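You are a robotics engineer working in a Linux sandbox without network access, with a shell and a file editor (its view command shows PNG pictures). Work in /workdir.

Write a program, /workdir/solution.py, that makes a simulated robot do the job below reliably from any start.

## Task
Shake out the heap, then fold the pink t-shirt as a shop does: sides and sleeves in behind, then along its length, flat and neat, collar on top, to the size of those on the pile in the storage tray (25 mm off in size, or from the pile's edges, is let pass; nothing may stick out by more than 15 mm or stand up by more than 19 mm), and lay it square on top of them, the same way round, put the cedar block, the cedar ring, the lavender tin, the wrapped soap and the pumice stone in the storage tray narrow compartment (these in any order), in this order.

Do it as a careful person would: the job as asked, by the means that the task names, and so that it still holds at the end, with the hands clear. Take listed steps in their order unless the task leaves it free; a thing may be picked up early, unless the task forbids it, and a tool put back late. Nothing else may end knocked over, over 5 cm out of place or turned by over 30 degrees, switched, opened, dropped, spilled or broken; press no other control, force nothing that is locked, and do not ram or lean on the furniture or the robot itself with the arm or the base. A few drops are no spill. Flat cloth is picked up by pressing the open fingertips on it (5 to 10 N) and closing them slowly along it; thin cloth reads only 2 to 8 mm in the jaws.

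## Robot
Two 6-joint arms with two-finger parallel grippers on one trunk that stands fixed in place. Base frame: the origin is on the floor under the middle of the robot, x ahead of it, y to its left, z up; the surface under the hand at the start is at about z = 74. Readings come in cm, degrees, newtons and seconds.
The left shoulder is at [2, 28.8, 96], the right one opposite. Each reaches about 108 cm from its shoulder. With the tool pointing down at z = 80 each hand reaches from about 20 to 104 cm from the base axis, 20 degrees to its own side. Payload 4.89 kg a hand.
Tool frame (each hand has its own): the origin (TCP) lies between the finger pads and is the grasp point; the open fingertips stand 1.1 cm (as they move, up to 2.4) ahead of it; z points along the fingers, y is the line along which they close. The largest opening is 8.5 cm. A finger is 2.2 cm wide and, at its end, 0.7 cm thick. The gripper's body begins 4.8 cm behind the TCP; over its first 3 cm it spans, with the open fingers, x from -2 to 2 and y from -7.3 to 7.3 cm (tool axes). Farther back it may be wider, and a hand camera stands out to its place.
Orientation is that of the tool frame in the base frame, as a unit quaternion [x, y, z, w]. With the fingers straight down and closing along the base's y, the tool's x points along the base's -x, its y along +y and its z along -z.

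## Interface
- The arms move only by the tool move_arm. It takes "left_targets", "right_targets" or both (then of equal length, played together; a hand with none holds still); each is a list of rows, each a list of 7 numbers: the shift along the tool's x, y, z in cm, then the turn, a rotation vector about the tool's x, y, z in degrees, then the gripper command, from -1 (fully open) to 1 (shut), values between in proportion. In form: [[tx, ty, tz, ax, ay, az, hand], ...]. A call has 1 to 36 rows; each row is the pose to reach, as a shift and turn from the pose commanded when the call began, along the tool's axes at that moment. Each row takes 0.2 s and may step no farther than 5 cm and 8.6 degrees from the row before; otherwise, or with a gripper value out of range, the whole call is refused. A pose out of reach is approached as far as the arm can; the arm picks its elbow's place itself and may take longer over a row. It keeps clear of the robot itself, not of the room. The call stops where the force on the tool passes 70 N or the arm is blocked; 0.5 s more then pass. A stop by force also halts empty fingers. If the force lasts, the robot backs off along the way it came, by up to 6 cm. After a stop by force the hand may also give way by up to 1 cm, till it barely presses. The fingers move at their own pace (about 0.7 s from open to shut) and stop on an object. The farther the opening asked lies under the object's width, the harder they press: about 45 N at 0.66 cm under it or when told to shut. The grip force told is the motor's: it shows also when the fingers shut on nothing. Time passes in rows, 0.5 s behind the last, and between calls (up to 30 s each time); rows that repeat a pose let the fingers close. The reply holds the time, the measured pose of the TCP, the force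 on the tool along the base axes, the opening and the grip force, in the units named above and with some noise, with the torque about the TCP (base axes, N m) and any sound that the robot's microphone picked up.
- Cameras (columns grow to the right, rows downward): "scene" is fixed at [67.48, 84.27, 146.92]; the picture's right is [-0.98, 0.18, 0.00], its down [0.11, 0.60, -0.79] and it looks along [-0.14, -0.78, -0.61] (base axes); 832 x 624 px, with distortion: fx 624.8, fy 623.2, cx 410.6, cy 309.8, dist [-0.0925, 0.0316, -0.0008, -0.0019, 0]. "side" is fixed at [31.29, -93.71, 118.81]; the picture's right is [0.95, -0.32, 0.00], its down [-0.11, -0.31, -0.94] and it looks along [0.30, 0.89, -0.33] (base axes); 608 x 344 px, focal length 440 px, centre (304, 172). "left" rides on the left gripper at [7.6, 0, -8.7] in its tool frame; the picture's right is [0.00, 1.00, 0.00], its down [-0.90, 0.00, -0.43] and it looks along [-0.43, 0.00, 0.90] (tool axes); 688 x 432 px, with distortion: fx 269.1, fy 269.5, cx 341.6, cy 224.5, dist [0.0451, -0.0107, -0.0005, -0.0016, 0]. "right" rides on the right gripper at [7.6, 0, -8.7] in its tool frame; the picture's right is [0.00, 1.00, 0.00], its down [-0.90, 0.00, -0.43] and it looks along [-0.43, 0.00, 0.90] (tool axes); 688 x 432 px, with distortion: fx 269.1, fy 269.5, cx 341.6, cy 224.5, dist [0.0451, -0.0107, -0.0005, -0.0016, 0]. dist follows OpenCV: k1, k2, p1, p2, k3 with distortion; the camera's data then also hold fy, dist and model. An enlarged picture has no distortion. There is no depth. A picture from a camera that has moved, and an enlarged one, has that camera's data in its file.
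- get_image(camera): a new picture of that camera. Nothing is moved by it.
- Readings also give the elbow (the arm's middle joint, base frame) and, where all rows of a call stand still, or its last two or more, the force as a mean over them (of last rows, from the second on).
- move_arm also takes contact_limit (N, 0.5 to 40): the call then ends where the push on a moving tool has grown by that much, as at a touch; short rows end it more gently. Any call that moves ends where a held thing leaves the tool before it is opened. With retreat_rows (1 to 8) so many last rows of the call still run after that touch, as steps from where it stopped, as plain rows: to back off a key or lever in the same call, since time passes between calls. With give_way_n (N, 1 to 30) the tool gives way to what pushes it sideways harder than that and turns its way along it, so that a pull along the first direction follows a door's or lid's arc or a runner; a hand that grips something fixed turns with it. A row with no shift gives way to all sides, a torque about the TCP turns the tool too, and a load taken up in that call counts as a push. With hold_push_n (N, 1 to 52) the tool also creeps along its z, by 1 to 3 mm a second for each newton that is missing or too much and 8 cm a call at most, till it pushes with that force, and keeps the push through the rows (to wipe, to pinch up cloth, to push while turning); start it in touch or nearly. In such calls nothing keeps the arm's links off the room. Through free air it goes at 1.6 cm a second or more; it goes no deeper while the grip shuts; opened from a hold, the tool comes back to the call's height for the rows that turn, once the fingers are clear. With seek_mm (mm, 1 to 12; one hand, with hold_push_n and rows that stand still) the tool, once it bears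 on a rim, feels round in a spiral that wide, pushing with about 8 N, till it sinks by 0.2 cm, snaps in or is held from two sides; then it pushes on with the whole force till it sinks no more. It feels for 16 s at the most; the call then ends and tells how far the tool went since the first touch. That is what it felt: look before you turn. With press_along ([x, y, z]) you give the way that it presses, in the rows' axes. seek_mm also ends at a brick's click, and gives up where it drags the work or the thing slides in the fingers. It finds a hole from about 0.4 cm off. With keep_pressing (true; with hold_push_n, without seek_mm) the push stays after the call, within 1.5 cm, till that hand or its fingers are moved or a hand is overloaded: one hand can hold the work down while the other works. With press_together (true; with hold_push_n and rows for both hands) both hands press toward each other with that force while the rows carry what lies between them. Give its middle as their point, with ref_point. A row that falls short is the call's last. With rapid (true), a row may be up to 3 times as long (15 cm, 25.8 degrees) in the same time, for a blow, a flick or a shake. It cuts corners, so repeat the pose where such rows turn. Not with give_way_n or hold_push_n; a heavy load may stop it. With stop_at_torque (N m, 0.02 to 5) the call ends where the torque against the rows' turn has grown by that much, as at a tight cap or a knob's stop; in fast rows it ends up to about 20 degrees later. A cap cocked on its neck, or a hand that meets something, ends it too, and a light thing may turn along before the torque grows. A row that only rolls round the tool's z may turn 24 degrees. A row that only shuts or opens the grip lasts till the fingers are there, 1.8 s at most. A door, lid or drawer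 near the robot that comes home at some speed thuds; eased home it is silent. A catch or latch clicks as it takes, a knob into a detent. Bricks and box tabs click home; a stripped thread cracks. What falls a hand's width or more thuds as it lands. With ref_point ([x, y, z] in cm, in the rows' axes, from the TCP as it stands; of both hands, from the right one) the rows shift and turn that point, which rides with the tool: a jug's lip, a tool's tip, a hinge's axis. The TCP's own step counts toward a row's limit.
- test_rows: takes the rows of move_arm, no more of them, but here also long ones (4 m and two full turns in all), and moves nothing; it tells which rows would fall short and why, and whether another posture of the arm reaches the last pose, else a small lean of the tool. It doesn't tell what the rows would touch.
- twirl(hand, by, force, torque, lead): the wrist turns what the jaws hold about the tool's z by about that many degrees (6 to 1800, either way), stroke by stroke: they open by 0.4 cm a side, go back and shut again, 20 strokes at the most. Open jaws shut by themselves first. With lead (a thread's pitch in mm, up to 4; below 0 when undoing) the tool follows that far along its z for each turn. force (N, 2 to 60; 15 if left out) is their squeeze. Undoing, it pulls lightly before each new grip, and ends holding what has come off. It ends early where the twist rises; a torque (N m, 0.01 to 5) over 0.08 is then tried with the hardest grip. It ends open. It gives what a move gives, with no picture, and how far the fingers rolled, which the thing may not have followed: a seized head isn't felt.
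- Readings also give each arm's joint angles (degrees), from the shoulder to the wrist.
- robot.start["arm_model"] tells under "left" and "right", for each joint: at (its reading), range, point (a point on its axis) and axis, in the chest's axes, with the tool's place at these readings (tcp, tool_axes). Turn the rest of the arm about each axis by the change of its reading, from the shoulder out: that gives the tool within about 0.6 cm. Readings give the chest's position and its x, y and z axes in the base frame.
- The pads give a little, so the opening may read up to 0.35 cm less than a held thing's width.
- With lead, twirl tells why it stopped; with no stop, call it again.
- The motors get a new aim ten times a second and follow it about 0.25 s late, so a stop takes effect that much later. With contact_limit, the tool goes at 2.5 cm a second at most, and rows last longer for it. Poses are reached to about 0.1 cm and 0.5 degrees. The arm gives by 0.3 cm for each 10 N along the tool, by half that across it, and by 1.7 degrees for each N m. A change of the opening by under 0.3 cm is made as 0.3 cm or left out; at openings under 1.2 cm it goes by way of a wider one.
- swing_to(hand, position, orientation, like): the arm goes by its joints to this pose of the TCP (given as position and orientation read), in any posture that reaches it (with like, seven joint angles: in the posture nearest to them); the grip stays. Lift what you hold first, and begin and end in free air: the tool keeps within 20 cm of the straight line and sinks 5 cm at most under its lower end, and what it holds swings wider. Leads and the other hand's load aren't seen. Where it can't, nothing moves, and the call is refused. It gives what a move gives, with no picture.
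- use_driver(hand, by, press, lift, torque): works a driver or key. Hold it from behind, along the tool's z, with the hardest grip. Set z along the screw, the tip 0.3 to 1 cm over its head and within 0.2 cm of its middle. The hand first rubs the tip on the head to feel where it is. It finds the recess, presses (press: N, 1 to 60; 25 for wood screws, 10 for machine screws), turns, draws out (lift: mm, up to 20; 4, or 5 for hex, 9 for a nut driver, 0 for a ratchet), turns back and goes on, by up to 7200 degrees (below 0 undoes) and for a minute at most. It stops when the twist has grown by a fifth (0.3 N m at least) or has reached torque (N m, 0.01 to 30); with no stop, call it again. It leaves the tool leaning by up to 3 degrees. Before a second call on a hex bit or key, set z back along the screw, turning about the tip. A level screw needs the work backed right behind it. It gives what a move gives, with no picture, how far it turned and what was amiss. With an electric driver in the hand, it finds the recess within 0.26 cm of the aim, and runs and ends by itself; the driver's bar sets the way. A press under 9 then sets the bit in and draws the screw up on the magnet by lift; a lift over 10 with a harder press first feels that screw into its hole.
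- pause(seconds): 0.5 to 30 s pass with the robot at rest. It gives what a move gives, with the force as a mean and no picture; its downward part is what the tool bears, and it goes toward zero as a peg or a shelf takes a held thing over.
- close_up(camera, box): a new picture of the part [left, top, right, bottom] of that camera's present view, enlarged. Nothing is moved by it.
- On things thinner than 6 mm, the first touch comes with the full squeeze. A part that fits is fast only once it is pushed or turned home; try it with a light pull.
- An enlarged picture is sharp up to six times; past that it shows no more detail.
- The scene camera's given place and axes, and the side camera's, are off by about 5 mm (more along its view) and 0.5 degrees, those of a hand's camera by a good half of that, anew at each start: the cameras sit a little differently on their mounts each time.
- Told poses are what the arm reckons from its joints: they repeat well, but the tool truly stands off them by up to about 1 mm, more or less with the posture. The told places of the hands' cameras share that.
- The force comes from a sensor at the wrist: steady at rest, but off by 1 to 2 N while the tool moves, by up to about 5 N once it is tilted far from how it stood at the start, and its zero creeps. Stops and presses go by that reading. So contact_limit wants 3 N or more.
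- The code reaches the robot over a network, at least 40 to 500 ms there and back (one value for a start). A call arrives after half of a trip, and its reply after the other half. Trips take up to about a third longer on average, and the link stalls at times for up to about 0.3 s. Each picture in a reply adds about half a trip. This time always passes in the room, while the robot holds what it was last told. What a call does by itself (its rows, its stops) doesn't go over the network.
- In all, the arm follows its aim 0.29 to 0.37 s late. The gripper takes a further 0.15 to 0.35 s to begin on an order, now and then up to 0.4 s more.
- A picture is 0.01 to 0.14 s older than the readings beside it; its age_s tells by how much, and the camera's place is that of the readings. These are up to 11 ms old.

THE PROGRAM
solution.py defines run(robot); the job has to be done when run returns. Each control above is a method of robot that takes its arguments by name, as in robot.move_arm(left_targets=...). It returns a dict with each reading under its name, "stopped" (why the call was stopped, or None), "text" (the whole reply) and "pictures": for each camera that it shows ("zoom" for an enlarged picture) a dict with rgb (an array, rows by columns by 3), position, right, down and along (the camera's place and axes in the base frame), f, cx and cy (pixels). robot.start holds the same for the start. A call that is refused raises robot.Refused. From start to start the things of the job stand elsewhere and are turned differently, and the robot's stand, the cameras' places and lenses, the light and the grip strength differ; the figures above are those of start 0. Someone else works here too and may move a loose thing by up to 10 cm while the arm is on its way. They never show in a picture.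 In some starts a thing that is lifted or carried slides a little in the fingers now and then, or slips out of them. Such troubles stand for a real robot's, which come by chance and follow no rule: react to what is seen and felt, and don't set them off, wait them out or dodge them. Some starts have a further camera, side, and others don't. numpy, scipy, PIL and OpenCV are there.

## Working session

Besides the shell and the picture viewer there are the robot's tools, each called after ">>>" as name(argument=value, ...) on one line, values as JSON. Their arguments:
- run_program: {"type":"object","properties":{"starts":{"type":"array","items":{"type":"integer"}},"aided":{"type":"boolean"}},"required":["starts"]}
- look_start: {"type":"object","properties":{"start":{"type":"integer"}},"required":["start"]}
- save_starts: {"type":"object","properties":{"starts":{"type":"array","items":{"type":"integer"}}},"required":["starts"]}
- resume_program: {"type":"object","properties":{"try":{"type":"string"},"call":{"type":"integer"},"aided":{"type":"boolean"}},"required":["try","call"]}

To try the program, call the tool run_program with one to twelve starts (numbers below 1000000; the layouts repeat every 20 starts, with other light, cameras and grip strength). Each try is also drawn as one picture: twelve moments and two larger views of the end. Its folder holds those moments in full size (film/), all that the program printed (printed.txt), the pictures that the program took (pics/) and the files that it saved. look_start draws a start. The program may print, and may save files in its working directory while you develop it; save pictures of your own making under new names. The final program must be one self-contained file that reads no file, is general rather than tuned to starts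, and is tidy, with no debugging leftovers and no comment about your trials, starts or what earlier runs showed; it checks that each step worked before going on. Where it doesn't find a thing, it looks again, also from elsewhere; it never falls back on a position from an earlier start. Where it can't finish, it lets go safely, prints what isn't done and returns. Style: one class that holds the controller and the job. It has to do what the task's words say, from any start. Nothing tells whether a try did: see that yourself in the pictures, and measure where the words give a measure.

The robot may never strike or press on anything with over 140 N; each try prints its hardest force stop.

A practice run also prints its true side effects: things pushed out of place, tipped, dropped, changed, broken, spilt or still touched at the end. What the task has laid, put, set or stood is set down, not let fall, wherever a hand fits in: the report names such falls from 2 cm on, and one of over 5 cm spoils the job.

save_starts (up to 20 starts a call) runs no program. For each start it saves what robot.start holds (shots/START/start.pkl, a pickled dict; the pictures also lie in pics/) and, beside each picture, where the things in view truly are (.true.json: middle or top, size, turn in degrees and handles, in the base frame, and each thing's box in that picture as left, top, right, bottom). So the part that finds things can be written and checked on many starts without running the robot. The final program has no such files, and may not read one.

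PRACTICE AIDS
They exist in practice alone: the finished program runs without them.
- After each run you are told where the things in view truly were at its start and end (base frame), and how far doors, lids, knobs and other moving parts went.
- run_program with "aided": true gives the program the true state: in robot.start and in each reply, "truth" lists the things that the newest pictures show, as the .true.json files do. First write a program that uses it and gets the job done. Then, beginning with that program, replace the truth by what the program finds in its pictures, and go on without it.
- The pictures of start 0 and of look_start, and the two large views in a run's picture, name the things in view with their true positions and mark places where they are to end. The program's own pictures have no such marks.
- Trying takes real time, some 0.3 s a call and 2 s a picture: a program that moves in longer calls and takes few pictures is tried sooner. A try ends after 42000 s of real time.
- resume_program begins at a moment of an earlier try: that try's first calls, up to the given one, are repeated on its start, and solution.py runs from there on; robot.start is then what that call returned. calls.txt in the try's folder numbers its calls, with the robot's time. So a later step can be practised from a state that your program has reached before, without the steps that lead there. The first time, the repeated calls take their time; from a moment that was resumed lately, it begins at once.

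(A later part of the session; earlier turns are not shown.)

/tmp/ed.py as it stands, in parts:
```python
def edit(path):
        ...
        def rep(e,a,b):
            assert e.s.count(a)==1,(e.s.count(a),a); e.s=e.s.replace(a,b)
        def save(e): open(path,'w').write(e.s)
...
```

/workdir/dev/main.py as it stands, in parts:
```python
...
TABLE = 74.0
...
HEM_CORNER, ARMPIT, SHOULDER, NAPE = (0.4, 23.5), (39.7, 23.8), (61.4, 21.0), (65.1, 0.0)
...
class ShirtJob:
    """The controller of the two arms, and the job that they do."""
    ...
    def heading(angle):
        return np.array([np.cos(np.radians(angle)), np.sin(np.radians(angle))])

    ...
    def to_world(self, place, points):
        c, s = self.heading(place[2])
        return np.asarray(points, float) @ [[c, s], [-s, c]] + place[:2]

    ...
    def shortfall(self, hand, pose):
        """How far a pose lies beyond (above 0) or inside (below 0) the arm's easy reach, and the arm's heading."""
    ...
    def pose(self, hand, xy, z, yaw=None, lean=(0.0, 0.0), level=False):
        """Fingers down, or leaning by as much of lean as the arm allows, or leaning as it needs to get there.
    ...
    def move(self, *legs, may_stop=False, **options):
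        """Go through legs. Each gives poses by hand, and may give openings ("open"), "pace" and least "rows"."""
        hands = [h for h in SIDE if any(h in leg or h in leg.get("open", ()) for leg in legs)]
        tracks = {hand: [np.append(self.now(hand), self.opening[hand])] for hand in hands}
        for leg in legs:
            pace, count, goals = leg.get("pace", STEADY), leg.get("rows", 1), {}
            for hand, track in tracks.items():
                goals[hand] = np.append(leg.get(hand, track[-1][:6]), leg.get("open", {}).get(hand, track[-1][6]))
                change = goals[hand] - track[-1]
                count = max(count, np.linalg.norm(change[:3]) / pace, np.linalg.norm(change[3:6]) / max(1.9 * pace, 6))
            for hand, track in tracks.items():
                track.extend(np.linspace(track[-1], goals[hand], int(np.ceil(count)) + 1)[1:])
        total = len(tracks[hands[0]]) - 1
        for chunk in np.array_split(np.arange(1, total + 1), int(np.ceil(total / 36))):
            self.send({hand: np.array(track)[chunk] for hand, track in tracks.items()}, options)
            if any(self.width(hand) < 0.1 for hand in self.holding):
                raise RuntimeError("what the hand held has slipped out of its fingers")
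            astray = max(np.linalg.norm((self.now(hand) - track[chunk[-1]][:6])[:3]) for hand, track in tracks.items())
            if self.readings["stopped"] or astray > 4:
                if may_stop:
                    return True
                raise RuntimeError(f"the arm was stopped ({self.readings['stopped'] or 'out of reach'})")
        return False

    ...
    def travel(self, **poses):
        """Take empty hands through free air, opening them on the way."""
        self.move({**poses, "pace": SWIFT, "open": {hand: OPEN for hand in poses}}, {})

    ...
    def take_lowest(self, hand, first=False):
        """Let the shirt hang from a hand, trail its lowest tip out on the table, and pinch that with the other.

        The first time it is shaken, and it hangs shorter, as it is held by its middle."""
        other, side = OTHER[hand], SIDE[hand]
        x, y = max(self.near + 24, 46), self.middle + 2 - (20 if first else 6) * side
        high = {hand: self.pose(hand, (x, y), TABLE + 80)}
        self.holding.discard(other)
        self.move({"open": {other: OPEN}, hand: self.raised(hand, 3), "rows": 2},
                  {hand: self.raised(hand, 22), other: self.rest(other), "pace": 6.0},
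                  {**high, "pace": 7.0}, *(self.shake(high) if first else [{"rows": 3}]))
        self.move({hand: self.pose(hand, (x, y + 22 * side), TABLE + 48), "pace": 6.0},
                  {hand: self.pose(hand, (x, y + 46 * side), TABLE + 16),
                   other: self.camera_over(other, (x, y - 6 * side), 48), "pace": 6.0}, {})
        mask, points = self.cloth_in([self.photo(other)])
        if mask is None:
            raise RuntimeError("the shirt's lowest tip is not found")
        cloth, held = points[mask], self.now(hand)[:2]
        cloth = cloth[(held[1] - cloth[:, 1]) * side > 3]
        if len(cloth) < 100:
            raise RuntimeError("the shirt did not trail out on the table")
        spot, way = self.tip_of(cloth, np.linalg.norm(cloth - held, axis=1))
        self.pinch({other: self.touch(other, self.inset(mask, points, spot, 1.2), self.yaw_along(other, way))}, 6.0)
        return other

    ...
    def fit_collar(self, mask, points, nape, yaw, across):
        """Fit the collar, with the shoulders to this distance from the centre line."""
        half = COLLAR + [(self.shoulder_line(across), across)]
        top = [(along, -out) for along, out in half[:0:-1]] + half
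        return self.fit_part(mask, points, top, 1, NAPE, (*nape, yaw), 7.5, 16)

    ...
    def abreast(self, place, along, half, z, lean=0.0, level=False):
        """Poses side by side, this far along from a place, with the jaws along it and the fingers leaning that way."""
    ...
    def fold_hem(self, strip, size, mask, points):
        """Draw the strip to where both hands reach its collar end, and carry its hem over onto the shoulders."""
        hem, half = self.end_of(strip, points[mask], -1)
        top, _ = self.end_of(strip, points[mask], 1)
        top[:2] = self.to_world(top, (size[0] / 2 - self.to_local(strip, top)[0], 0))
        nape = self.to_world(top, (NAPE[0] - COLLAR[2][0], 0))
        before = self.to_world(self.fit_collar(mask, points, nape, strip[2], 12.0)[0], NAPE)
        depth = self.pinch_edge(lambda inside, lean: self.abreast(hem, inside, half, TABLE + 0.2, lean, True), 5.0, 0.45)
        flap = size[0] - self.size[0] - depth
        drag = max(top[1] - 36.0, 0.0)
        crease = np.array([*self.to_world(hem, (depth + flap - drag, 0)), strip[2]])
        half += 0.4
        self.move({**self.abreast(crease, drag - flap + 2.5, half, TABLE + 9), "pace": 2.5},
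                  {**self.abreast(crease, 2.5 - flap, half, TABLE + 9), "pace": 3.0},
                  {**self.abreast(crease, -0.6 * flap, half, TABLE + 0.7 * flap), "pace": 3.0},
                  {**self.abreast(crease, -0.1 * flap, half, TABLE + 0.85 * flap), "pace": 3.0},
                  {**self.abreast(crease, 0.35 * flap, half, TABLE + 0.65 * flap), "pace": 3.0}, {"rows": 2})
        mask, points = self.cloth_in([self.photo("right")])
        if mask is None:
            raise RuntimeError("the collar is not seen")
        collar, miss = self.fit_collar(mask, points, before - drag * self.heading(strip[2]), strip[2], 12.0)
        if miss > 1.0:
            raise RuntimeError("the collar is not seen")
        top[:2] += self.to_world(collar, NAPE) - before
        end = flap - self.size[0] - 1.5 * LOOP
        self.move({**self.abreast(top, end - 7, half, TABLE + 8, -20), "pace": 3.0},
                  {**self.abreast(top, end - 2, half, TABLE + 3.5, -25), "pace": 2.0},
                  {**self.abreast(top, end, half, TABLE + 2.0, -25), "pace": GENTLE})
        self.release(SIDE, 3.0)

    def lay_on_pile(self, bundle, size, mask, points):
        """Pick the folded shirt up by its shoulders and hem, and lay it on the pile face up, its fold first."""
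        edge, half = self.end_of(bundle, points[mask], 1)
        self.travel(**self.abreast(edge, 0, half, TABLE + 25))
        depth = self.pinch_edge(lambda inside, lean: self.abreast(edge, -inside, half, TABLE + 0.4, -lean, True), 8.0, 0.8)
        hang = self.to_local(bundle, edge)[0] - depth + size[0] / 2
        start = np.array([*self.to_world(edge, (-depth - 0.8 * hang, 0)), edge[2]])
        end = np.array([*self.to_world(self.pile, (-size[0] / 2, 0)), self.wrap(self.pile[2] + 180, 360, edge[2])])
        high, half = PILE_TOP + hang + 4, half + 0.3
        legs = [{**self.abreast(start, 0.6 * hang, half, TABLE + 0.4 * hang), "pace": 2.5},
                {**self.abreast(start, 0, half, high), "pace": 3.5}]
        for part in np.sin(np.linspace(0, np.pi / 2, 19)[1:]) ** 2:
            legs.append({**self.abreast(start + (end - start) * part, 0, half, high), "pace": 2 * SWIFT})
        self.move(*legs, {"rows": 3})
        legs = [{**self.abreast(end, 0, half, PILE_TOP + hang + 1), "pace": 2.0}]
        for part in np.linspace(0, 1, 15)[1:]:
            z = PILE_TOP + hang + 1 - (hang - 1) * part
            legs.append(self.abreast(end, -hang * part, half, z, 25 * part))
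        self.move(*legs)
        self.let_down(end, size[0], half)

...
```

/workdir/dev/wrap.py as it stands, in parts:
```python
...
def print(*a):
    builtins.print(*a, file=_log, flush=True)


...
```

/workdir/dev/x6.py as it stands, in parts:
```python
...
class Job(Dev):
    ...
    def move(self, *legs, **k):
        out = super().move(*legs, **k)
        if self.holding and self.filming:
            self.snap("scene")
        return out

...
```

```bash
cd /workdir; cat dev/wrap.py; echo ------; cat dev/x6.py; echo -----; cat dev/mock.py; echo ----; cat dev/kin.py; cat dev/ed.py; cat dev/lg.sh; cat dev/views.py; cat /tmp/g3.py
```

```text
# ======================================================================= development only
import time, json, traceback, builtins
_log = open("log.txt", "w")
_T0 = time.time()


def print(*a):
    builtins.print(*a, file=_log, flush=True)


def fmt(v):
        if "rgb" in v:
            return "pic"
        return "{" + " ".join(f"{k}:{fmt(x)}" for k, x in v.items() if k not in ("rgb", "tones")) [:200] + "}"
    if isinstance(v, (list, tuple)):
        return "(" + " ".join(map(fmt, v)) + ")"
    if isinstance(v, np.ndarray):
        return "[" + " ".join(f"{x:.1f}" for x in v.ravel()) + "]" if v.size < 10 and v.dtype.kind in 'fi' else f"<{v.shape}>"
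    if isinstance(v, (float, np.floating)):
        return f"{v:.3f}" if abs(v) < 0.3 else f"{v:.1f}"
    return str(v)


STARTS = np.array([[54.5, 13.38, 108.55], [61.09, 15.64, 110.04], [55.78, 5.69, 103.56], [57.25, 19.49, 106.69], [62.82, 15.59, 102.21], [54.45, 13.5, 106.48], [52.14, 20.66, 108.48], [55.82, 4.96, 106.48], [55.04, 10.57, 108.28], [55.0, 11.04, 104.44], [53.74, 16.17, 108.2], [55.04, 10.64, 108.45], [55.9, 4.27, 102.39], [55.35, 8.63, 102.94], [54.61, 12.3, 102.64], [56.49, 21.81, 109.39], [63.46, 25.85, 111.45], [55.75, 5.6, 106.07], [59.71, 21.68, 111.01], [56.08, 0.16, 107.53]])


class Dev(ShirtJob):
    def __init__(self, robot):
        super().__init__(robot)
        self.layout = int(np.linalg.norm(STARTS - robot.start["left_position"], axis=1).argmin())
        self.mock = robot.start.get("mock")
        self.calls = 0
        self.T = None

    def send(self, tracks, options):
        super().send(tracks, options)
        self.calls += 1
        L = self.readings
        print(f"   {time.time()-_T0:.0f}s c{L['clock']:.1f} #{self.calls} n{len(next(iter(tracks.values())))} {fmt(options) if options else ''} {(L['stopped'] or '')[:70]}",
              *[f"| {h[0]} {fmt(self.now(h))} e{np.linalg.norm(self.now(h)[:3]-tracks[h][-1][:3]):.1f} F{fmt(np.array(L[h+'_wrist_force']))} w{L[h+'_gripper_width']} g{L[h+'_grip_force']:.0f}" for h in tracks],
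              [l for l in L.get("text", "").split("\n") if "ound" in l] or "")
        self.note(L)

    def note(self, L):
        for t in L.get("truth") or []:
            if t["name"] == "pink t-shirt" and t != self.T:
                self.T = t
                print("        T", fmt([np.array(p) for p in t["own_corners"] + [t["neck"]]]), {k: v for k, v in t.items() if k not in ("own_corners", "neck", "name", "box", "corners")})

    def photo(self, hand):
        L = self.robot.get_image(camera=hand)
        self.calls += 1
        self.note(L)
        self.things = {t["name"]: t for t in L.get("truth") or []}
        print(f"   photo #{self.calls} {hand}")
        return dict(self.develop(L["pictures"][hand]), shut=hand in self.holding)

    def enlarged(self, *a):
        self.calls += 1
        return super().enlarged(*a)

    def snap(self, *cams):
        for c in cams:
            if not self.mock:
                try:
                    self.note(self.robot.get_image(camera=c))
                    self.calls += 1
                    if c in SIDE:
                        print(f"   photo #{self.calls} snap")
                except Exception:
                    pass

    def mock_flat(self, s=-1):
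        c = self.robot.c
        c.x = np.c_[max(self.near + 5, 26) + 21 + s * -c.uv[:, 0], self.middle + s * (c.uv[:, 1] - 33), 74.3 + 0 * c.uv[:, 0]]
        c.v[:] = 0

    def check(self, name):
        pass

    def front_is_up(self, *a):
        return True if self.mock else super().front_is_up(*a)


def traced(name):
    inner = getattr(Dev, name)
    static = isinstance(ShirtJob.__dict__.get(name), staticmethod)

    def outer(self, *a, **k):
        if name != "fit_part":
            print(f"> {name}", fmt(a), fmt(k) if k else "")
        self.check(name)
        out = inner(*a, **k) if static else inner(self, *a, **k)
        if out is not None:
            print(f"< {name}", fmt(out), fmt(self.tub) if name == "read_tub" else "")
        if name.startswith("match_"):
            print("   area", a[0].sum() / 16)
        return out
    setattr(Dev, name, outer)


for _n in """survey find_tray find_tub read_tub move_tub view_cloth pinch release let_go grab_heap heap_top take_lowest stretch lay_diagonal lay_flat
 match_diagonal match_flat neckline grab_tip smooth_collar hang fold_first_side fold_second_side fit_part end_of measure_folded fold_hem measure_fold lay_on_pile spot_thing carry_thing stow""".split():
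    if hasattr(Dev, _n):
        traced(_n)


def run(robot):
    job = Job(robot)
    try:
        job.run()
    except Exception as e:
        print(traceback.format_exc())
        builtins.print("EXC", repr(e)[:150])
    builtins.print(f"layout {job.layout} clock {job.readings['clock']:.0f} real {time.time()-_T0:.0f}")

------


class Enough(Exception):
    pass


class Job(Dev):
    filming = False
    flips = 0

    def check(self, name):
        if not self.mock and name in ("take_lowest", "lay_flat") and time.time() - _T0 > (6600 if name == "take_lowest" else 8000):
            raise Enough(name)

    def lay_diagonal(self):
        super().lay_diagonal()
        if self.mock:
            self.mock_flat(1)

    def lay_flat(self, *a):
        super().lay_flat(*a)
        if self.mock:
            self.mock_flat(1)

    def front_is_up(self, *a):
        self.flips += 1
        return self.flips > 1 if self.mock else ShirtJob.front_is_up(self, *a)

    def move(self, *legs, **k):
        out = super().move(*legs, **k)
        if self.holding and self.filming:
            self.snap("scene")
        return out

    def view_cloth(self):
        out = super().view_cloth()
        self.snap("scene")
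        return out

    def measure_folded(self, guess, length):
        mask, points, _ = self.view_cloth()
        place, size = self.measure_fold(guess, points[mask])
        _, edges = self.long_edges(place, points[mask])
        print("   widths", np.round(edges[1] - edges[-1], 1)[::2])
        if abs(size[0] - length) > 6 and not self.mock:
            raise RuntimeError("length")
        return place, size, mask, points

    def look(self, end):
        self.snap("left", "right", "scene", "side")

    def let_down(self, end, length, half):
        kind = {1: 0, 15: 1, 2: 2, 19: 3, 16: 0, 9: 1}.get(self.layout, self.layout % 4)
        print("   variant", kind)
        if kind == 1:
            self.holding.clear()
            self.move({**self.abreast(end, 9.5 - length, half, PILE_TOP + 2.0, -10), "open": dict.fromkeys(SIDE, 6.0), "rows": 4},
                      {**self.abreast(end, 9.5 - length, half, PILE_TOP + 1.0, -15), "pace": 0.5},
                      {**self.abreast(end, -length - 3, half, PILE_TOP + 1.0, -15), "pace": GENTLE},
                      self.abreast(end, -length - 3, half, PILE_TOP + 12, -15))
        else:
            self.release(SIDE, 4.0)
            self.look(end)
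            self.smooth_collar(end, length, half - (2 if kind == 3 else 0), {0: 1.7, 2: 2.3, 3: 1.5}[kind])
        self.look(end)
        self.smooth_collar(end, length, half + 0.7, 1.3, -10)
        self.look(end)

    def stereo(self, xy, size, z):
        for dy in (-5, 5):
            self.travel(right=self.camera_over("right", xy[:2] + [0, dy], 52, back=9.5))
            self.enlarged("right", self.photo("right"), self.to_world(xy, self.corners(size)), z)

    def run(self):
        self.survey()
        print(self.near, self.far, self.left_edge, fmt(self.pile), fmt(self.pile_size), fmt(self.tray))
        self.clear_tub()
        self.filming = True
        builtins.print("shirt", self.do_shirt())
        self.filming = False
        self.stereo(self.pile, (44, 36), PILE_TOP + 2)
        self.snap("scene", "side")
        if not self.mock:
            builtins.print("missing", self.do_things())
        self.travel(right=self.rest("right"))
        self.move_tub(self.tub_home)
        self.travel(left=self.rest("left"))
-----
import sys,pickle,os,numpy as np,cv2
from scipy.spatial.transform import Rotation as Rot
from scipy.spatial import Delaunay
from scipy.sparse import csr_matrix,csgraph
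sys.path.insert(0,'/workdir/dev')
from kin import ik,gap
from truth import truth
from vis import project
HALF=[(23.5,0),(23.8,39.7),(28.8,38.3),(36,50.3),(28.4,57.3),(21,61.4),(9.3,65.1),(7.5,66.7),(4,65.4),(0,65.1)]
TABLE=[(23,55),(18,60),(28,50),(28,60),(28,50),(23,55),(28,60),(23,45),(28,50),(28,60),(23,55),(23,60),(28,50),(23,50),(23,65),(28,65),(23,65),(23,55),(28,60),(23,45)]
class Cloth:
    def __init__(s,c,rng):
        O=np.array(HALF+[(-x,y) for x,y in HALF[-2::-1]],float); P=[]
        for a,b in zip(O,np.roll(O,-1,0)):
            n=max(1,round(np.linalg.norm(b-a)/3)); P+=[a+(b-a)*i/n for i in range(n)]
        Of=O.astype('f4')
        P+=[(x+1.5*(j%2),y) for j,y in enumerate(np.arange(0,75,2.6)) for x in np.arange(-45,45,3) if cv2.pointPolygonTest(Of,(float(x+1.5*(j%2)),float(y)),True)>1.6]
        s.uv=U=np.array(P,float); T=Delaunay(U).simplices
        s.T=T=np.array([t for t in T if cv2.pointPolygonTest(Of,tuple(map(float,U[t].mean(0))),True)>.2])
        E={}
        for t in T:
            for i in range(3): E.setdefault(tuple(sorted((t[i],t[(i+1)%3]))),[]).append(t[(i+2)%3])
        e=np.array(list(E)); bnd=np.array([v for v in E.values() if len(v)==2]); s.E=np.vstack([e,bnd]); s.k=np.r_[np.ones(len(e)),np.full(len(bnd),.02)]
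        s.L=np.linalg.norm(U[s.E[:,0]]-U[s.E[:,1]],axis=1); n=len(U); m=len(s.E)
        s.A=csr_matrix((np.r_[np.ones(m),-np.ones(m)],(np.r_[np.arange(m),np.arange(m)],s.E.T.ravel())),(m,n)); s.At=s.A.T.tocsr()
        D=np.linalg.norm(U[:,None]-U[None],axis=2); s.G=csgraph.shortest_path(csr_matrix(np.where(D<8,D,0)))
        s.own=[np.argmin(np.linalg.norm(U-q,axis=1)) for q in[(-24,0),(24,0),(-HALF[3][0],HALF[3][1]),HALF[3],HALF[-1]]]
        X=U-U.mean(0)
        for i in range(7):
            a=rng.uniform(0,6.3); d=np.array([np.cos(a),np.sin(a)]); t=X@d; k=np.quantile(t,.65); X=X-2*np.maximum(t-k,0)[:,None]*d
        s.x=np.c_[X-X.mean(0)+c[:2],74.3+rng.uniform(0,2,n)]; s.v=np.zeros((n,3)); s.pin={}; s.lay=rng.uniform(0,.05,n)
    def step(s,poses,dt,box):
        if not s.pin and np.abs(s.v).max()<1: return
        s.v[:,2]-=981*dt; s.v*=1-2.0*dt; y=s.x+s.v*dt
        tg=[(i,poses[h][0]+o@poses[h][1].T) for h,(i,o) in s.pin.items()]
        for i,t in tg:
            d=y-t[0]; r=np.linalg.norm(d,axis=1)+1e-9; y-=d*(np.maximum(r-s.G[i[0]]-1,0)/r)[:,None]
        on=(s.x[:,0]>box[0])&(s.x[:,1]<box[1])&(s.x[:,2]>73)
        for it in range(10):
            d=s.A@y; r=np.sqrt((d*d).sum(1))+1e-9; y-=s.At@(d*(s.k*(1-s.L/r)*.25)[:,None])
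            for i,t in tg: y[i]=t
        pen=np.where(on,np.maximum(np.where((np.abs(y[:,:2]-s.pile)<[18,14]).all(1),78.6,74.3)-y[:,2],0),0); y[:,2]+=pen
        m=y[:,:2]-s.x[:,:2]; r=np.linalg.norm(m,axis=1)+1e-9; y[:,:2]-=m*np.minimum(1,.8*pen/r)[:,None]
        s.v=(y-s.x)/dt; s.x=y
def rect(c,size,yaw,z):
    a=np.radians(yaw); u=np.array([np.cos(a),np.sin(a)]); v=np.array([-u[1],u[0]])
    return np.array([[*(np.array(c[:2])+u*i*size[0]/2+v*j*size[1]/2),z] for i,j in((1,1),(1,-1),(-1,-1),(-1,1))])
class Robot:
    class Refused(Exception): pass
    def __init__(s,i,seed=0,out='/tmp/mock'):
        s.mock=True
        s.d=pickle.load(open(f'/workdir/shots/{i}/start.pkl','rb')); s.T=truth(i); s.t=0; s.out=out; os.makedirs(out,exist_ok=True); s.n=0
        s.P={h:(np.array(s.d[h+'_position']),Rot.from_quat(s.d[h+'_orientation']).as_matrix()) for h in('left','right')}; s.g={'left':-1,'right':-1}
        c=np.array(s.T['pink t-shirt']['centre']); s.c=Cloth(c,np.random.default_rng(seed+i))
        s.x0,s.y1=TABLE[i]; s.c.pile=np.array(s.T['folded pink t-shirt77']['centre'][:2]); t=s.T.get('clothes tub',dict(centre=[s.x0+40,s.y1-20],yaw=0)); s.tub=np.array([*t['centre'][:2],t['yaw']],float); s.tubhold=None
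        s.start=dict(s.d); s.start['mock']=True; s.start['truth']=s.truth(); s.warn=set(); s.frames=[]
    def truth(s):
        t=dict(s.T['pink t-shirt']); x=s.c.x; t.update(centre=x.mean(0).round(1).tolist(),own_corners=x[s.c.own[:4]].round(1).tolist(),neck=x[s.c.own[4]].round(1).tolist(),top_z=round(x[:,2].max(),1))
        return [t]+[v for k,v in s.T.items() if k!='pink t-shirt']
    def read(s,stopped=None):
        r={'clock':s.t,'stopped':stopped,'text':'','pictures':{},'truth':s.truth()}
        F={h:np.zeros(3) for h in s.P}
        if len(s.c.pin)==2:
            d=s.P['left'][0]-s.P['right'][0]; n=np.linalg.norm(d); f=max(0,n-s.c.G[np.ix_(s.c.pin['left'][0],s.c.pin['right'][0])].min())*1.5
            F['left']=-d/n*f; F['right']=d/n*f
        for h,(p,R) in s.P.items():
            q=ik(h,p,R)[0]
            r.update({h+'_position':p.round(2).tolist(),h+'_orientation':Rot.from_matrix(R).as_quat().tolist(),h+'_wrist_force':F[h].round(1).tolist(),h+'_torque':[0,0,0],h+'_gripper_width':round(max((1-s.g[h])*4.25,.5*(h in s.c.pin or (h=='left' and bool(s.tubhold)))),2),h+'_grip_force':40*(s.g[h]>.9),h+'_joint angles':[0]*7 if q is None else [*q[:2],0,*q[2:]]})
        return r
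    def move_arm(s,left_targets=None,right_targets=None,rapid=False,hold_push_n=None,contact_limit=None,**kw):
        tr={h:np.array(v,float) for h,v in(('left',left_targets),('right',right_targets)) if v is not None}; s.n+=1
        N={len(v) for v in tr.values()}; assert len(N)==1; N=N.pop(); assert 1<=N<=36
        P0=dict(s.P); k=3 if rapid else 1; seq={}
        for h,v in tr.items():
            assert v.shape[1]==7 and np.isfinite(v).all() and abs(v[:,6]).max()<=1
            w=np.vstack([np.zeros(7),v]); Rs=Rot.from_rotvec(w[:,3:6],degrees=True)
            assert np.linalg.norm(np.diff(w[:,:3],axis=0),axis=1).max()<=5*k,'step'
            assert np.degrees((Rs[:-1].inv()*Rs[1:]).magnitude()).max()<=8.6*k,'turn'
            seq[h]=[(P0[h][0]+P0[h][1]@a[:3],P0[h][1]@r) for a,r in zip(w,Rs.as_matrix())]
            if hold_push_n: seq[h]=[(p+R[:,2]*max(0,p[2]+2.5*R[2,2]-74),R) for p,R in seq[h]]
        for i in range(N+2):
            j=min(i,N-1)
            for f in np.arange(1,21)/20:
                if i<N:
                    for h in tr: s.P[h]=(seq[h][j][0]*(1-f)+seq[h][j+1][0]*f,seq[h][j+1][1])
                s.c.step(s.P,.01,(s.x0,s.y1))
            for h in tr:
                g=tr[h][j,6]
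                if g>.9>=s.g[h]:
                    o=(s.c.x-s.P[h][0])@s.P[h][1]; d=np.linalg.norm(o-[0,0,2],axis=1); idx=np.argsort(d)[:max(2,(d<2.0).sum())]
                    if not hold_push_n and h=='left' and 9<np.linalg.norm(s.P[h][0][:2]-s.tub[:2])<13.5 and s.P[h][0][2]<83:
                        s.tubhold=(s.P[h][0].copy(),s.P[h][1].copy(),s.tub.copy())
                    elif d[idx[0]]<3.5 or (s.P[h][0][2]<90 and np.hypot(*o[idx[0],:2])<3.5 and not hold_push_n): s.c.pin[h]=(idx,o[idx]*[1,0,0]+[0,0,1.5])
                if g<.7:
                    s.c.pin.pop(h,None)
                    if h=='left': s.tubhold=None
                if s.tubhold and h=='left':
                    p0,R0,t0=s.tubhold; dR=s.P[h][1]@R0.T; a=np.arctan2(dR[1,0],dR[0,0]); v=t0[:2]-p0[:2]
                    s.tub=np.array([*(s.P[h][0][:2]+[v[0]*np.cos(a)-v[1]*np.sin(a),v[0]*np.sin(a)+v[1]*np.cos(a)]),t0[2]+np.degrees(a)])
                s.g[h]=g
            if contact_limit and len(s.c.pin)==2 and np.linalg.norm(s.read()['left_wrist_force'])>contact_limit: s.t+=i*.2+.5; return s.read('contact')
            S={h:ik(h,*s.P[h]) for h in s.P}
            w=[f'{h} {S[h][2]} at {s.P[h][0].round()}' for h in S if S[h][2]]
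            if all(v[1] is not None for v in S.values()):
                g=gap(S['left'][1],S['right'][1])
                if g<3: w.append(f'arms gap {g:.1f}')
                for h in S:
                    if S[h][1][:,0].max()>s.x0+77: w.append(f'{h} wall')
            for x in w:
                key=(s.n,x[:9])
                if key not in s.warn: s.warn.add(key); print(f'   !! call {s.n} row {i}:',x)
        s.t+=N*.2+.5+4*bool(hold_push_n)
        s.frames.append(s.render(dict(position=np.array([0,25,190.]),right=np.array([0,-1.,0]),down=np.array([-.866,0,-.5]),along=np.array([.5,0,-.866]),f=200,cx=160,cy=130),(240,320),True))
        return s.read()
    def face_up(s):
        X=s.c.x[s.c.T]; U=s.c.uv[s.c.T]; n=np.cross(X[:,1]-X[:,0],X[:,2]-X[:,0])[:,2]; a=U[:,1]-U[:,0]; b=U[:,2]-U[:,0]; m=a[:,0]*b[:,1]-a[:,1]*b[:,0]
        return (n*m).sum()>0
    def pause(s,seconds):
        for i in range(int(seconds*100)): s.c.step(s.P,.01,(s.x0,s.y1))
        s.t+=seconds; return s.read()
    def render(s,c,shape,arms=False):
        im=np.full((*shape,3),(190,185,205),'u1'); T=s.T
        def poly(Q,col,fine=8):
            Q=np.vstack([np.linspace(a,b,fine,endpoint=False) for a,b in zip(Q,np.roll(Q,-1,0))]); u,v=project(c,Q); k=u>-9e3
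            if k.sum()>2: cv2.fillPoly(im,[(np.c_[u,v][k]*16).astype('i4')],col,shift=4)
        poly(rect((s.x0+40,s.y1-70),(80,140),0,74),(190,150,105),60)
        t=T['storage tray']; poly(rect(t['centre'],t['size'],t['yaw'],77),(200,195,188))
        t=T['folded pink t-shirt77']; poly(rect(t['centre'],t['size'],t['yaw'],78.4),(185,115,132))
        for z in np.arange(74,83.1,.5): poly(rect(s.tub,(23.2,29),s.tub[2],z),(205,200,190))
        u,v=project(c,s.c.x); Q=np.c_[u,v][s.c.T]; X=s.c.x[s.c.T]; n=np.cross(X[:,1]-X[:,0],X[:,2]-X[:,0]); n/=np.linalg.norm(n,axis=1)[:,None]+1e-9
        for i in np.argsort(-np.linalg.norm(X.mean(1)-c['position'],axis=1)):
            if Q[i].min()>-9e3:
                k=(.7+.3*abs(n[i,2]))*(1 if n[i]@c['along']<0 else .88); cv2.fillConvexPoly(im,(Q[i]*16).astype('i4'),(200*k,130*k,148*k),shift=4)
        if arms:
            for h in s.P:
                p=ik(h,*s.P[h])[1]
                if p is not None: u,v=project(c,p); cv2.polylines(im,[np.c_[u,v].astype('i4')],False,(0,0,0),2)
            cv2.putText(im,f'{s.n} {s.t:.0f}s',(3,14),0,.5,(0,0,0),1)
        return im
    def cam(s,camera):
        c=dict(s.d['pictures'][camera])
        if camera in s.P:
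            p,R=s.P[camera]; c.update(position=p+R@[7.6,0,-8.7],right=R[:,1],down=R@[-.9027,0,-.4303],along=R@[-.4303,0,.9027])
        return c
    def get_image(s,camera):
        c=s.cam(camera); c['rgb']=s.render(c,c['rgb'].shape[:2]); s.t+=.2
        if camera in s.P:
            cv2.fillPoly(c['rgb'],[np.array([[0,380],[150,330],[215,270],[240,272],[235,330],[190,432],[0,432]]),np.array([[688,380],[535,330],[470,270],[442,272],[447,330],[495,432],[688,432]])],(30,30,30))
        cv2.imwrite(f'{s.out}/{s.n:03}_{camera}.png',c['rgb'][:,:,::-1]); return {'pictures':{camera:c},'stopped':None}
    def close_up(s,camera,box):
        c=s.cam(camera); H,W=c['rgb'].shape[:2]; k=min(W/(box[2]-box[0]),W/(box[3]-box[1])); c.pop('dist',None); c.pop('fy',None)
        c.update(f=c['f']*k,cx=(c['cx']-box[0])*k,cy=(c['cy']-box[1])*k); c['rgb']=s.render(c,(int((box[3]-box[1])*k),int((box[2]-box[0])*k))); s.t+=.2
        return {'pictures':{'zoom':c},'stopped':None}
if __name__=='__main__':
    import runpy,shutil,traceback
    from vis import tile,save
    out=f'/tmp/mock{sys.argv[1]}'; shutil.rmtree(out,ignore_errors=True)
    r=Robot(int(sys.argv[1]),int(sys.argv[2]) if len(sys.argv)>2 else 0,out); os.chdir(out)
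    try: runpy.run_path('/workdir/solution.py')['run'](r)
    except Exception: traceback.print_exc()
    print('time',r.t); save('/workdir/dev/o.png',tile(r.frames[-48:],8,240)); pickle.dump(r.frames,open('frames.pkl','wb'))
----
import numpy as np
from scipy.spatial.transform import Rotation as Rot
def ik(hand,p,R):
    """returns (q, points, problem)"""
    p=np.array(p,float); R=np.array(R,float)
    if hand=='right':
        M=np.diag([1,-1,1.]); p=M@p; R=M@R@M
    b=np.array([6,42,96.]); w=p-R[:,2]*24.2-b; D=np.hypot(w[0],w[1]); bad=[]
    if D<13.5: return None,None,'axis'
    phi=np.arctan2(w[1],w[0])+np.arcsin(13.4/D)
    f=np.array([np.cos(phi),np.sin(phi),0]); l=np.array([-f[1],f[0],0]); z=R[:,2]
    a=np.cross(z,l); s=np.linalg.norm(a); a=a/max(s,1e-9)
    q6=np.degrees(np.arccos(np.clip(-z@l,-1,1)))
    w1=w-10*a; r,h=w1@f,w1[2]; d=np.hypot(r,h)
    c=(d*d-42.5**2-39.2**2)/(2*42.5*39.2)
    if c>np.cos(np.radians(2)): bad.append(f'reach+{d-81.68:.1f}')
    q4=np.arccos(np.clip(c,-1,1)); q2=np.arctan2(r,h)-np.arctan2(39.2*np.sin(q4),42.5+39.2*np.cos(q4))
    q5=np.degrees(q2+q4-np.arctan2(a@f,a[2]))+90
    if q5>300: q5-=360
    q7=np.degrees(np.arctan2(-R[:,0]@np.cross(-z,a),-R[:,0]@a))
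    q=np.array([-np.degrees(phi),np.degrees(q2),np.degrees(q4),q5,q6,q7])
    for i,(lo,hi) in enumerate([(-170,170),(-95,112),(0,164),(-66,273),(12,168),(-175,175)]):
        if not lo<=q[i]<=hi: bad.append(f'q{i}={q[i]:.0f}')
    e=b+42.5*(np.sin(q2)*f+np.cos(q2)*np.array([0,0,1.])); W1=b+r*f+np.array([0,0,h])
    pts=np.array([b-13.8*l,e-13.8*l,e,W1,W1-13.4*l,b+w,p-R[:,2]*8,p])
    if hand=='right': pts=pts*[1,-1,1]
    return q,pts,' '.join(bad)
RAD=np.array([6,6,5,5,5,4.8,2.5])
def gap(A,B):
    t=np.linspace(0,1,9)[None,:,None]
    a=(A[:-1,None]*(1-t)+A[1:,None]*t).reshape(-1,3); b=(B[:-1,None]*(1-t)+B[1:,None]*t).reshape(-1,3); r=np.repeat(RAD,9)
    return (np.linalg.norm(a[:,None]-b[None],axis=2)-r[:,None]-r[None]).min()
if __name__=='__main__':
    R=Rot.from_quat([0,1,0,0]).as_matrix()
    print(ik('left',[54.5,13.38,108.55],R)[0],ik('right',[57.82,-43.97,102.72],R)[0])
def edit(path):
    class E:
        def __init__(e): e.s=open(path).read()
        def between(e,a,b,new):
            i=e.s.index(a); j=e.s.index(b,i); e.s=e.s[:i]+new+e.s[j:]
        def rep(e,a,b):
            assert e.s.count(a)==1,(e.s.count(a),a); e.s=e.s.replace(a,b)
        def save(e): open(path,'w').write(e.s)
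    return E()
#!/bin/bash
# lg.sh RUNDIR [from-pattern]: compact log
awk -v p="${2:-.}" 'f||$0~p{f=1;print}' $1/log.txt | grep -v "photo #\|^< view_cloth\|^> view_cloth\|File \|~~\|\^\^" | awk '/^        T/{t=$0;next}{if(t)print t;t="";print}END{if(t)print t}' | sed -E "s/ +/ /g; s/\{'centre': [^]]*\], //; s/'//g; s/ e0\.[0-4]//g" | cut -c1-230
"""python3 dev/views.py RUNDIR [out] : all view_cloth pairs as orthos with truth marks."""
import sys,re,glob; sys.path.insert(0,'/workdir/dev')
from vis import *
def photos(d):
    L=open(d+'/log.txt').read().split('\n')
    P=[p for p in sorted(glob.glob(d+'/pics/*.png')) if '/000_' not in p and ('left' in p or 'right' in p)]
    n=-1; ctx=''; T=None; out=[]
    for l in L:
        if l.startswith('        T'):
            T=np.array([[float(v) for v in g.split()] for g in re.findall(r'\[([-\d. ]+)\]',l)[:5]])
        if l.startswith('> '): ctx=l.split()[1]
        if l.startswith('   photo'):
            n+=1
            if n<len(P): out.append((ctx,P[n],T,l.split()[1]))
    return out
def pair(a,b,x,y,res,z=74.4):
    A,B=load(a),load(b); ia,ib=ortho(A,z,x,y,res),ortho(B,z,x,y,res)
    mid=(A['position'][1]+B['position'][1])/2
    c=int((y[1]-mid)/res); im=ib.copy(); im[:,:c]=ia[:,:c]; return im
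def marks(im,T,x,y,res):
    if T is not None:
        for p,n in zip(T,'HHSSN'):
            q=(int((y[1]-p[1])/res),int((x[1]-p[0])/res)); cv2.circle(im,q,3,(0,0,255),-1); cv2.putText(im,n,(q[0]+3,q[1]),0,.5,(0,0,255),2)
    return im
def views(d,res=.22):
    P=photos(d); ims=[]
    for k in range(len(P)-1):
        if P[k][0]=='view_cloth' and 'left' in P[k][1] and P[k+1][0]=='view_cloth':
            m=(load(P[k][1])['position']+load(P[k+1][1])['position'])/2
            x=(m[0]-36,m[0]+42); y=(m[1]-46,m[1]+46)
            ims.append(label(marks(grid(pair(P[k][1],P[k+1][1],x,y,res),x,y,res),P[k+1][2],x,y,res),'    '+d.split('/')[-1][4:]+P[k][3]))
    return ims
if __name__=='__main__':
    ims=[]
    for a in sys.argv[1:]:
        d,*sel=a.split(':'); v=views(d)
        ims+= [v[int(i)] for i in sel[0].split(',')] if sel else v
    save('/workdir/dev/o.png',tile(ims,min(4,len(ims))))
import sys; sys.path.insert(0,'/workdir/dev')
import numpy as np, main
from kin import ik,gap
J=main.ShirtJob.__new__(main.ShirtJob)
def G(P):
    S={}
    for h,p in P.items():
        R=J.axes(p); q,pts,bad=ik(h,p[:3]-2.5*R[:,2],R)
        if bad: return -99
        S[h]=pts
    return gap(S['left'],S['right'])
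def need(c,ang,z,lean,half=11.2):
    """smallest extra leans for gap>=4"""
    across=J.heading(ang-90); best=None
    for lx in range(-36,25,6):
      for ly in range(-30,13,6):
        for rx in (0,6,12,-6):
            cost=np.hypot(lx,ly)+abs(rx)
            if best and cost>=best[0]: continue
            P={'left':J.pose('left',c+across*half,z,ang-90,lean*J.heading(ang)+(lx,ly)),'right':J.pose('right',c-across*half,z,ang-90,lean*J.heading(ang)+(rx,0))}
            if G(P)>=4: best=(cost,lx,ly,rx)
    return best and best[1:]
if __name__=='__main__':
  for near in (18,23,28):
    x=near+21.3
    print('near',near)
    for y,z,lean in((-30,83,0),(-25,75,10),(-10,90,0),(5,92,0),(20,82,-20),(27,76,-25),(29,92,-25),(33,99,0),(30,74,-5),(26,74,-11),(20,85,0),(5,110,0)):
        pl=np.array([x,y,90.]); print('  ',y,z,lean,'gap %.1f'%G(J.abreast(pl,0,11.2,z,lean)),need(pl[:2],90,z,lean))
```

```bash
cd /workdir; cat > /tmp/g4.py <<'E'
import sys; sys.path.insert(0,'/workdir/dev')
import numpy as np, main
from kin import ik,gap
J=main.ShirtJob.__new__(main.ShirtJob)
for x in (46,52):
  for z in (142,148,154):
    print(x,z,[(y,J.pose('right',(x,y),z)[4:].round().tolist(),round(J.shortfall('right',J.pose('right',(x,y),z))[0],1)) for y in (10,18,24,30,36)])
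E
python3 /tmp/g4.py; python3 /tmp/g3.py; grep -n "take_lowest" -A8 runs/009_start7/log.txt | cut -c1-200 | head -70
```

```text
46 142 [(10, [19.0, 17.0], 0.0), (18, [23.0, 24.0], 0.0), (24, [26.0, 29.0], 0.0), (30, [29.0, 36.0], 0.0), (36, [33.0, 45.0], 0.0)]
46 148 [(10, [27.0, 23.0], 0.0), (18, [29.0, 30.0], 0.0), (24, [33.0, 37.0], 0.0), (30, [35.0, 45.0], 0.0), (36, [39.0, 53.0], 0.0)]
46 154 [(10, [35.0, 30.0], 0.0), (18, [37.0, 38.0], 0.0), (24, [40.0, 45.0], 0.0), (30, [42.0, 53.0], 0.0), (36, [46.0, 63.0], 0.0)]
52 142 [(10, [24.0, 18.0], 0.0), (18, [28.0, 25.0], 0.0), (24, [30.0, 31.0], 0.0), (30, [34.0, 38.0], 0.0), (36, [39.0, 48.0], 0.0)]
52 148 [(10, [31.0, 24.0], 0.0), (18, [34.0, 31.0], 0.0), (24, [38.0, 39.0], 0.0), (30, [41.0, 46.0], 0.0), (36, [45.0, 56.0], 0.0)]
52 154 [(10, [39.0, 30.0], 0.0), (18, [42.0, 38.0], 0.0), (24, [45.0, 46.0], 0.0), (30, [49.0, 55.0], 0.0), (36, [56.0, 69.0], 0.0)]
near 18
   -30 83 0 gap 8.0 (-6, 0, 0)
   -25 75 10 gap 9.4 (0, 0, 0)
   -10 90 0 gap 10.8 (0, 0, 0)
   5 92 0 gap 9.4 (0, 0, 0)
   20 82 -20 gap 3.9 (-6, 0, 0)
   27 76 -25 gap 0.5 None
   29 92 -25 gap 1.8 None
   33 99 0 gap 3.0 (-12, -6, 0)
   30 74 -5 gap 3.0 (-12, 0, -6)
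   26 74 -11 gap 3.4 (-6, 6, 0)
   20 85 0 gap 8.4 (-6, 0, 0)
   5 110 0 gap 9.4 (0, 0, 0)
near 23
   -30 83 0 gap 11.1 (0, 0, 0)
   -25 75 10 gap 11.8 (0, 0, 0)
   -10 90 0 gap 10.5 (0, 0, 0)
   5 92 0 gap 9.3 (-6, 0, 0)
   20 82 -20 gap 5.7 (-6, 0, 0)
   27 76 -25 gap 3.4 (-12, 6, 0)
   29 92 -25 gap 3.1 (-6, -12, -6)
   33 99 0 gap 3.1 (-12, -6, 0)
   30 74 -5 gap 5.8 (-6, 0, 0)
   26 74 -11 gap 5.9 (-6, 0, 0)
   20 85 0 gap 8.4 (-6, 0, 0)
   5 110 0 gap 9.3 (-6, 0, 0)
near 28
   -30 83 0 gap 9.6 (0, 0, 0)
   -25 75 10 gap 10.1 (0, 0, 0)
   -10 90 0 gap 10.2 (0, 0, 0)
   5 92 0 gap 9.1 (-6, 0, 0)
   20 82 -20 gap 7.5 (-6, 0, 0)
   27 76 -25 gap 6.1 (-6, 0, 0)
   29 92 -25 gap 3.8 (0, -12, 0)
   33 99 0 gap 3.0 (-12, -6, 0)
   30 74 -5 gap 8.2 (-6, 0, 0)
   26 74 -11 gap 8.2 (-6, 0, 0)
   20 85 0 gap 8.4 (-6, 0, 0)
   5 110 0 gap 9.1 (-6, 0, 0)
55:> take_lowest (left) {shake:True}
56-   546s c46.8 #29 n20   | l [47.8 4.1 154.0 -90.1 33.1 -17.8] e0.2 F[3.2 -1.6 -0.1] w0.4 g5 | r [48.0 -36.9 116.0 90.0 0.0 0.0] e0.1 F[0.4 -0.2 0.0] w8.51 g0 
57-        T ([50.4 11.2 119.9] [45.1 10.7 120.6] [40.2 2.8 114.3] [55.0 7.3 111.8] [39.7 -2.0 118.1]) {'centre': [48.2, 4.5, 131.4], 'top_z': 154.9, 'lies_open': 0.09}
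58-   648s c50.9 #30 n16   | l [47.9 48.2 90.0 -90.0 0.2 0.1] e0.1 F[0.6 -0.4 -0.1] w0.36 g4 | r [48.1 5.9 110.7 89.7 -0.0 -0.2] e0.2 F[0.5 -0.2 0.3] w8.51 g0 
59-        T ([48.6 40.9 74.1] [44.0 43.1 74.1] [40.3 26.9 74.1] [53.3 35.7 74.1] [41.9 26.0 74.7]) {'centre': [49.3, 39.5, 77.7], 'top_z': 91.5, 'lies_open': 0.17}
60-   photo #31 right
61-> pinch ({right:([55.3 26.7] 118.1)} 6.0) 
62-   726s c53.6 #32 n9   | r [55.2 26.7 74.5 117.7 -0.2 -0.1] e0.1 F[0.3 0.4 2.0] w5.99 g0 
63-        T ([48.6 40.9 74.1] [44.0 43.1 74.1] [40.3 26.9 74.1] [53.3 35.7 74.1] [41.9 26.0 74.7]) {'centre': [49.3, 39.4, 77.5], 'top_z': 91.5, 'lies_open': 0.17}
--
66:< take_lowest right 
67:> take_lowest (right) {shake:False}
68-   1304s c66.9 #34 n19   | l [48.1 53.2 116.0 -90.0 0.0 0.0] e0.1 F[0.1 -0.3 -0.2] w8.51 g0 | r [48.3 16.2 153.7 90.2 37.8 36.1] e0.4 F[-0.3 0.4 -2.2] w0.65 g7 
69-        T ([54.8 11.8 99.5] [55.3 25.2 86.0] [44.4 17.4 106.6] [51.7 10.5 139.3] [46.0 12.2 137.8]) {'centre': [49.4, 17.2, 123.4], 'top_z': 154.8, 'lies_open': 0.1}
70-   1436s c70.6 #35 n15   | l [48.1 14.7 110.8 -90.0 0.1 0.1] e0.1 F[0.2 -0.1 -0.5] w8.51 g0 | r [47.9 -27.7 89.9 89.7 0.1 0.1] e0.2 F[0.1 0.5 0.3] w0.59 g7 
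71-        T ([53.9 -5.8 74.1] [56.8 18.2 74.2] [43.4 -1.8 74.7] [53.7 -30.6 77.2] [42.8 -23.4 76.4]) {'centre': [49.2, -11.3, 78.3], 'top_z': 92.4, 'lies_open': 0.22}
72-        T ([53.9 -5.8 74.1] [56.8 18.2 74.2] [43.4 -1.8 74.7] [53.7 -30.6 77.2] [42.8 -23.4 76.4]) {'centre': [49.2, -11.3, 78.3], 'top_z': 92.4, 'lies_open': 0.22}
73-   photo #36 left
74-> pinch ({left:([56.9 16.6] -102.8)} 6.0) 
75-   1557s c73.1 #37 n8   | l [56.8 16.5 74.5 -102.5 -0.3 -0.1] e0.2 F[0.3 -0.2 0.3] w6.05 g0 
--
79:< take_lowest left 
80-> lay_diagonal () 
81-   2075s c84.7 #39 n12   | l [35.1 38.0 125.9 -90.2 -1.5 -0.6] e0.2 F[-0.1 -0.4 -1.3] w0.52 g33 | r [35.0 -21.9 126.1 90.2 -0.1 0.1] e0.1 F[0.4 0.8 -0.9] w0.59 g7 
82-        T ([34.4 17.5 89.9] [35.1 40.0 126.0] [31.0 6.5 86.8] [39.5 -25.7 111.8] [31.5 -22.7 109.9]) {'centre': [34.6, 1.5, 111.7], 'top_z': 128.5, 'lies_open': 0.17}
83-> stretch (16) 
84-   2175s c87.3 #40 n16 {contact_limit:3.5} stopped in row 10 (right hand): the force on the tool changed by as mu | l [35.2 42.1 125.9 -90.3 -1.6 -0.3] e4.0 F[0.2 -3.2 -0.8] w0.52 g33 | r [35.1 -25
85-        T ([37.1 16.1 93.6] [35.1 44.0 126.0] [33.2 8.6 91.4] [39.5 -27.8 111.4] [32.4 -23.3 110.1]) {'centre': [35.1, 1.5, 114.9], 'top_z': 128.4, 'lies_open': 0.13}
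86-< stretch 66.9 
87-   2435s c94.2 #41 n29   | l [72.0 41.1 75.4 -90.0 -0.3 0.2] e0.1 F[-0.5 -1.6 0.2] w0.49 g33 | r [72.0 -25.0 75.6 90.0 -0.1 -0.2] e0.4 F[-1.1 1.7 2.0] w0.59 g7 
--
134:> take_lowest (left) {shake:True}
135-   3203s c138.7 #62 n19   | l [48.2 4.4 154.0 -89.9 32.9 -18.0] e0.3 F[3.4 -1.4 1.3] w0.0 g27 | r [48.0 -36.8 116.0 90.1 0.4 0.1] e0.1 F[0.6 0.8 0.1] w8.51 g0 
136-folding the shirt: what the hand held has slipped out of its fingers
137-> let_go () 
138-   3205s c139.6 #63 n1   | l [48.2 4.4 154.0 -89.7 32.8 -18.0] e0.0 F[3.6 -1.4 1.2] w0.0 g26 | r [48.0 -36.8 116.0 90.1 0.4 0.1] e0.0 F[0.5 0.7 0.1] w8.51 g0 
139-> view_cloth () 
140-   3210s c141.8 #64 n7   | l [54.1 27.7 116.9 -90.3 0.3 -0.0] e0.2 F[0.3 -0.7 0.6] w8.51 g0 | r [54.0 -11.2 116.7 90.1 -0.2 -0.0] e0.1 F[-0.2 -0.2 0.1] w8.51 g0 
141-   photo #65 left
142-   photo #66 right
--
156:> take_lowest (left) {shake:True}
157-   3242s c154.0 #73 n19   | l [47.9 4.4 153.9 -90.2 33.1 -18.0] e0.2 F[3.4 -1.5 1.1] w0.0 g27 | r [48.0 -36.8 116.0 90.2 0.2 0.1] e0.0 F[0.2 0.0 0.5] w8.51 g0 
158-folding the shirt: what the hand held has slipped out of its fingers
159-> let_go () 
160-   3245s c155.0 #74 n1   | l [47.9 4.4 153.9 -90.2 33.1 -18.0] e0.0 F[3.4 -1.5 1.1] w0.0 g26 | r [48.0 -36.8 116.0 90.2 0.2 0.1] e0.0 F[0.4 0.1 0.7] w8.51 g0 
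161-> view_cloth () 
162-   3249s c157.1 #75 n7   | l [54.0 27.6 116.8 -90.0 0.2 0.0] e0.1 F[0.2 -0.7 0.5] w8.51 g0 | r [54.1 -11.2 116.7 89.5 0.0 0.0] e0.1 F[0.4 0.5 0.4] w8.51 g0 
163-   photo #76 left
164-   photo #77 right
--
178:> take_lowest (left) {shake:True}
179-   3281s c169.2 #84 n19   | l [48.3 4.4 154.0 -90.2 32.8 -18.0] e0.4 F[3.5 -1.3 1.3] w0.0 g24 | r [48.0 -36.8 116.0 90.0 0.0 0.0] e0.1 F[-0.7 0.2 0.0] w8.51 g0 
180-folding the shirt: what the hand held has slipped out of its fingers
181-> let_go () 
182-   3283s c170.1 #85 n1   | l [48.3 4.4 154.0 -90.2 32.8 -18.0] e0.0 F[3.6 -1.2 1.7] w0.0 g25 | r [48.0 -36.8 116.0 90.0 0.0 0.0] e0.0 F[-0.7 0.5 0.2] w8.51 g0 
183-   3287s c171.7 #86 n4   | r [47.1 -56.0 106.8 90.1 0.3 -9.5] e0.1 F[0.0 1.0 1.0] w8.51 g0 
184-   photo #87 right
185-   3293s c173.2 #89 n3   | r [47.0 -42.0 106.6 90.2 -0.4 -9.8] e0.1 F[-0.2 -0.3 1.2] w8.51 g0 
186-   photo #90 right
```

```bash
cd /workdir; cat > /tmp/e1.py <<'E'
import sys; sys.path.insert(0,'/workdir/dev')
from ed import edit
e=edit('/workdir/dev/main.py')
e.rep("""                count = max(count, np.linalg.norm(change[:3]) / pace, np.linalg.norm(change[3:6]) / max(1.9 * pace, 6))
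""","""                turn = np.linalg.norm(change[3:6]) / np.clip(1.9 * pace, 6, 20)
                count = max(count, np.linalg.norm(change[:3]) / pace, turn)
""")
e.rep("""        x, y = max(self.near + 24, 46), self.middle + 2 - (20 if first else 6) * side
        high = {hand: self.pose(hand, (x, y), TABLE + 80)}
""","""        x, y = max(self.near + 24, 46), self.middle - 4 if hand == "left" else min(self.middle + 8, 22.0)
        height, trail = (66, 38 * side) if first else (80, 46 * side)
        high = {hand: self.pose(hand, (x, y), TABLE + height)}
""")
e.rep("""        self.move({hand: self.pose(hand, (x, y + 22 * side), TABLE + 48), "pace": 6.0},
                  {hand: self.pose(hand, (x, y + 46 * side), TABLE + 16),
""","""        self.move({hand: self.pose(hand, (x, y + 0.48 * trail), TABLE + 0.6 * height), "pace": 6.0},
                  {hand: self.pose(hand, (x, y + trail), TABLE + 16),
""")
e.rep("""        drag = max(top[1] - 36.0, 0.0)
""","""        drag = max(top[1] - self.near - 9.0, 0.0)
""")
e.rep("""        if mask is None:
            raise RuntimeError("the collar is not seen")
        collar, miss = self.fit_collar(mask, points, before - drag * self.heading(strip[2]), strip[2], 12.0)
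        if miss > 1.0:
            raise RuntimeError("the collar is not seen")
        top[:2] += self.to_world(collar, NAPE) - before
""","""        after = before - drag * self.heading(strip[2])
        if mask is not None:
            collar, miss = self.fit_collar(mask, points, after, strip[2], 12.0)
            after = self.to_world(collar, NAPE) if miss < 0.7 else after
        top[:2] += after - before
""")
e.rep("""        self.travel(**self.abreast(edge, 0, half, TABLE + 25))
""","""        self.travel(**self.abreast(edge, -5, half, TABLE + 18))
""")
e.save()
E
python3 /tmp/e1.py; cat dev/main.py dev/wrap.py dev/x6.py > solution.py; for s in 1 15; do (timeout 500 python3 dev/mock.py $s > /tmp/m$s.txt 2>&1 &) ; done; sleep 100; for s in 1 15; do echo == $s; cat /tmp/m$s.txt; grep -n "!!\|folding\|Error" /tmp/mock$s/log.txt | head; done
```

```text
== 1
   !! call 61 row 7: arms gap 2.7
   !! call 62 row 0: arms gap 1.2
   !! call 63 row 4: arms gap 3.0
   !! call 64 row 0: arms gap 2.4
   !! call 65 row 4: arms gap 3.0
   !! call 66 row 0: arms gap 2.5
   !! call 67 row 4: arms gap 3.0
   !! call 69 row 12: arms gap 2.5
   !! call 70 row 0: arms gap 1.4
shirt True
layout 1 clock 280 real 32
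time 279.99999999999994
== 15
   !! call 57 row 10: arms gap 3.0
   !! call 58 row 0: arms gap 3.0
   !! call 61 row 8: arms gap 0.6
   !! call 62 row 0: arms gap 1.6
   !! call 68 row 10: arms gap 2.7
shirt True
layout 15 clock 277 real 34
time 277.09999999999985
```

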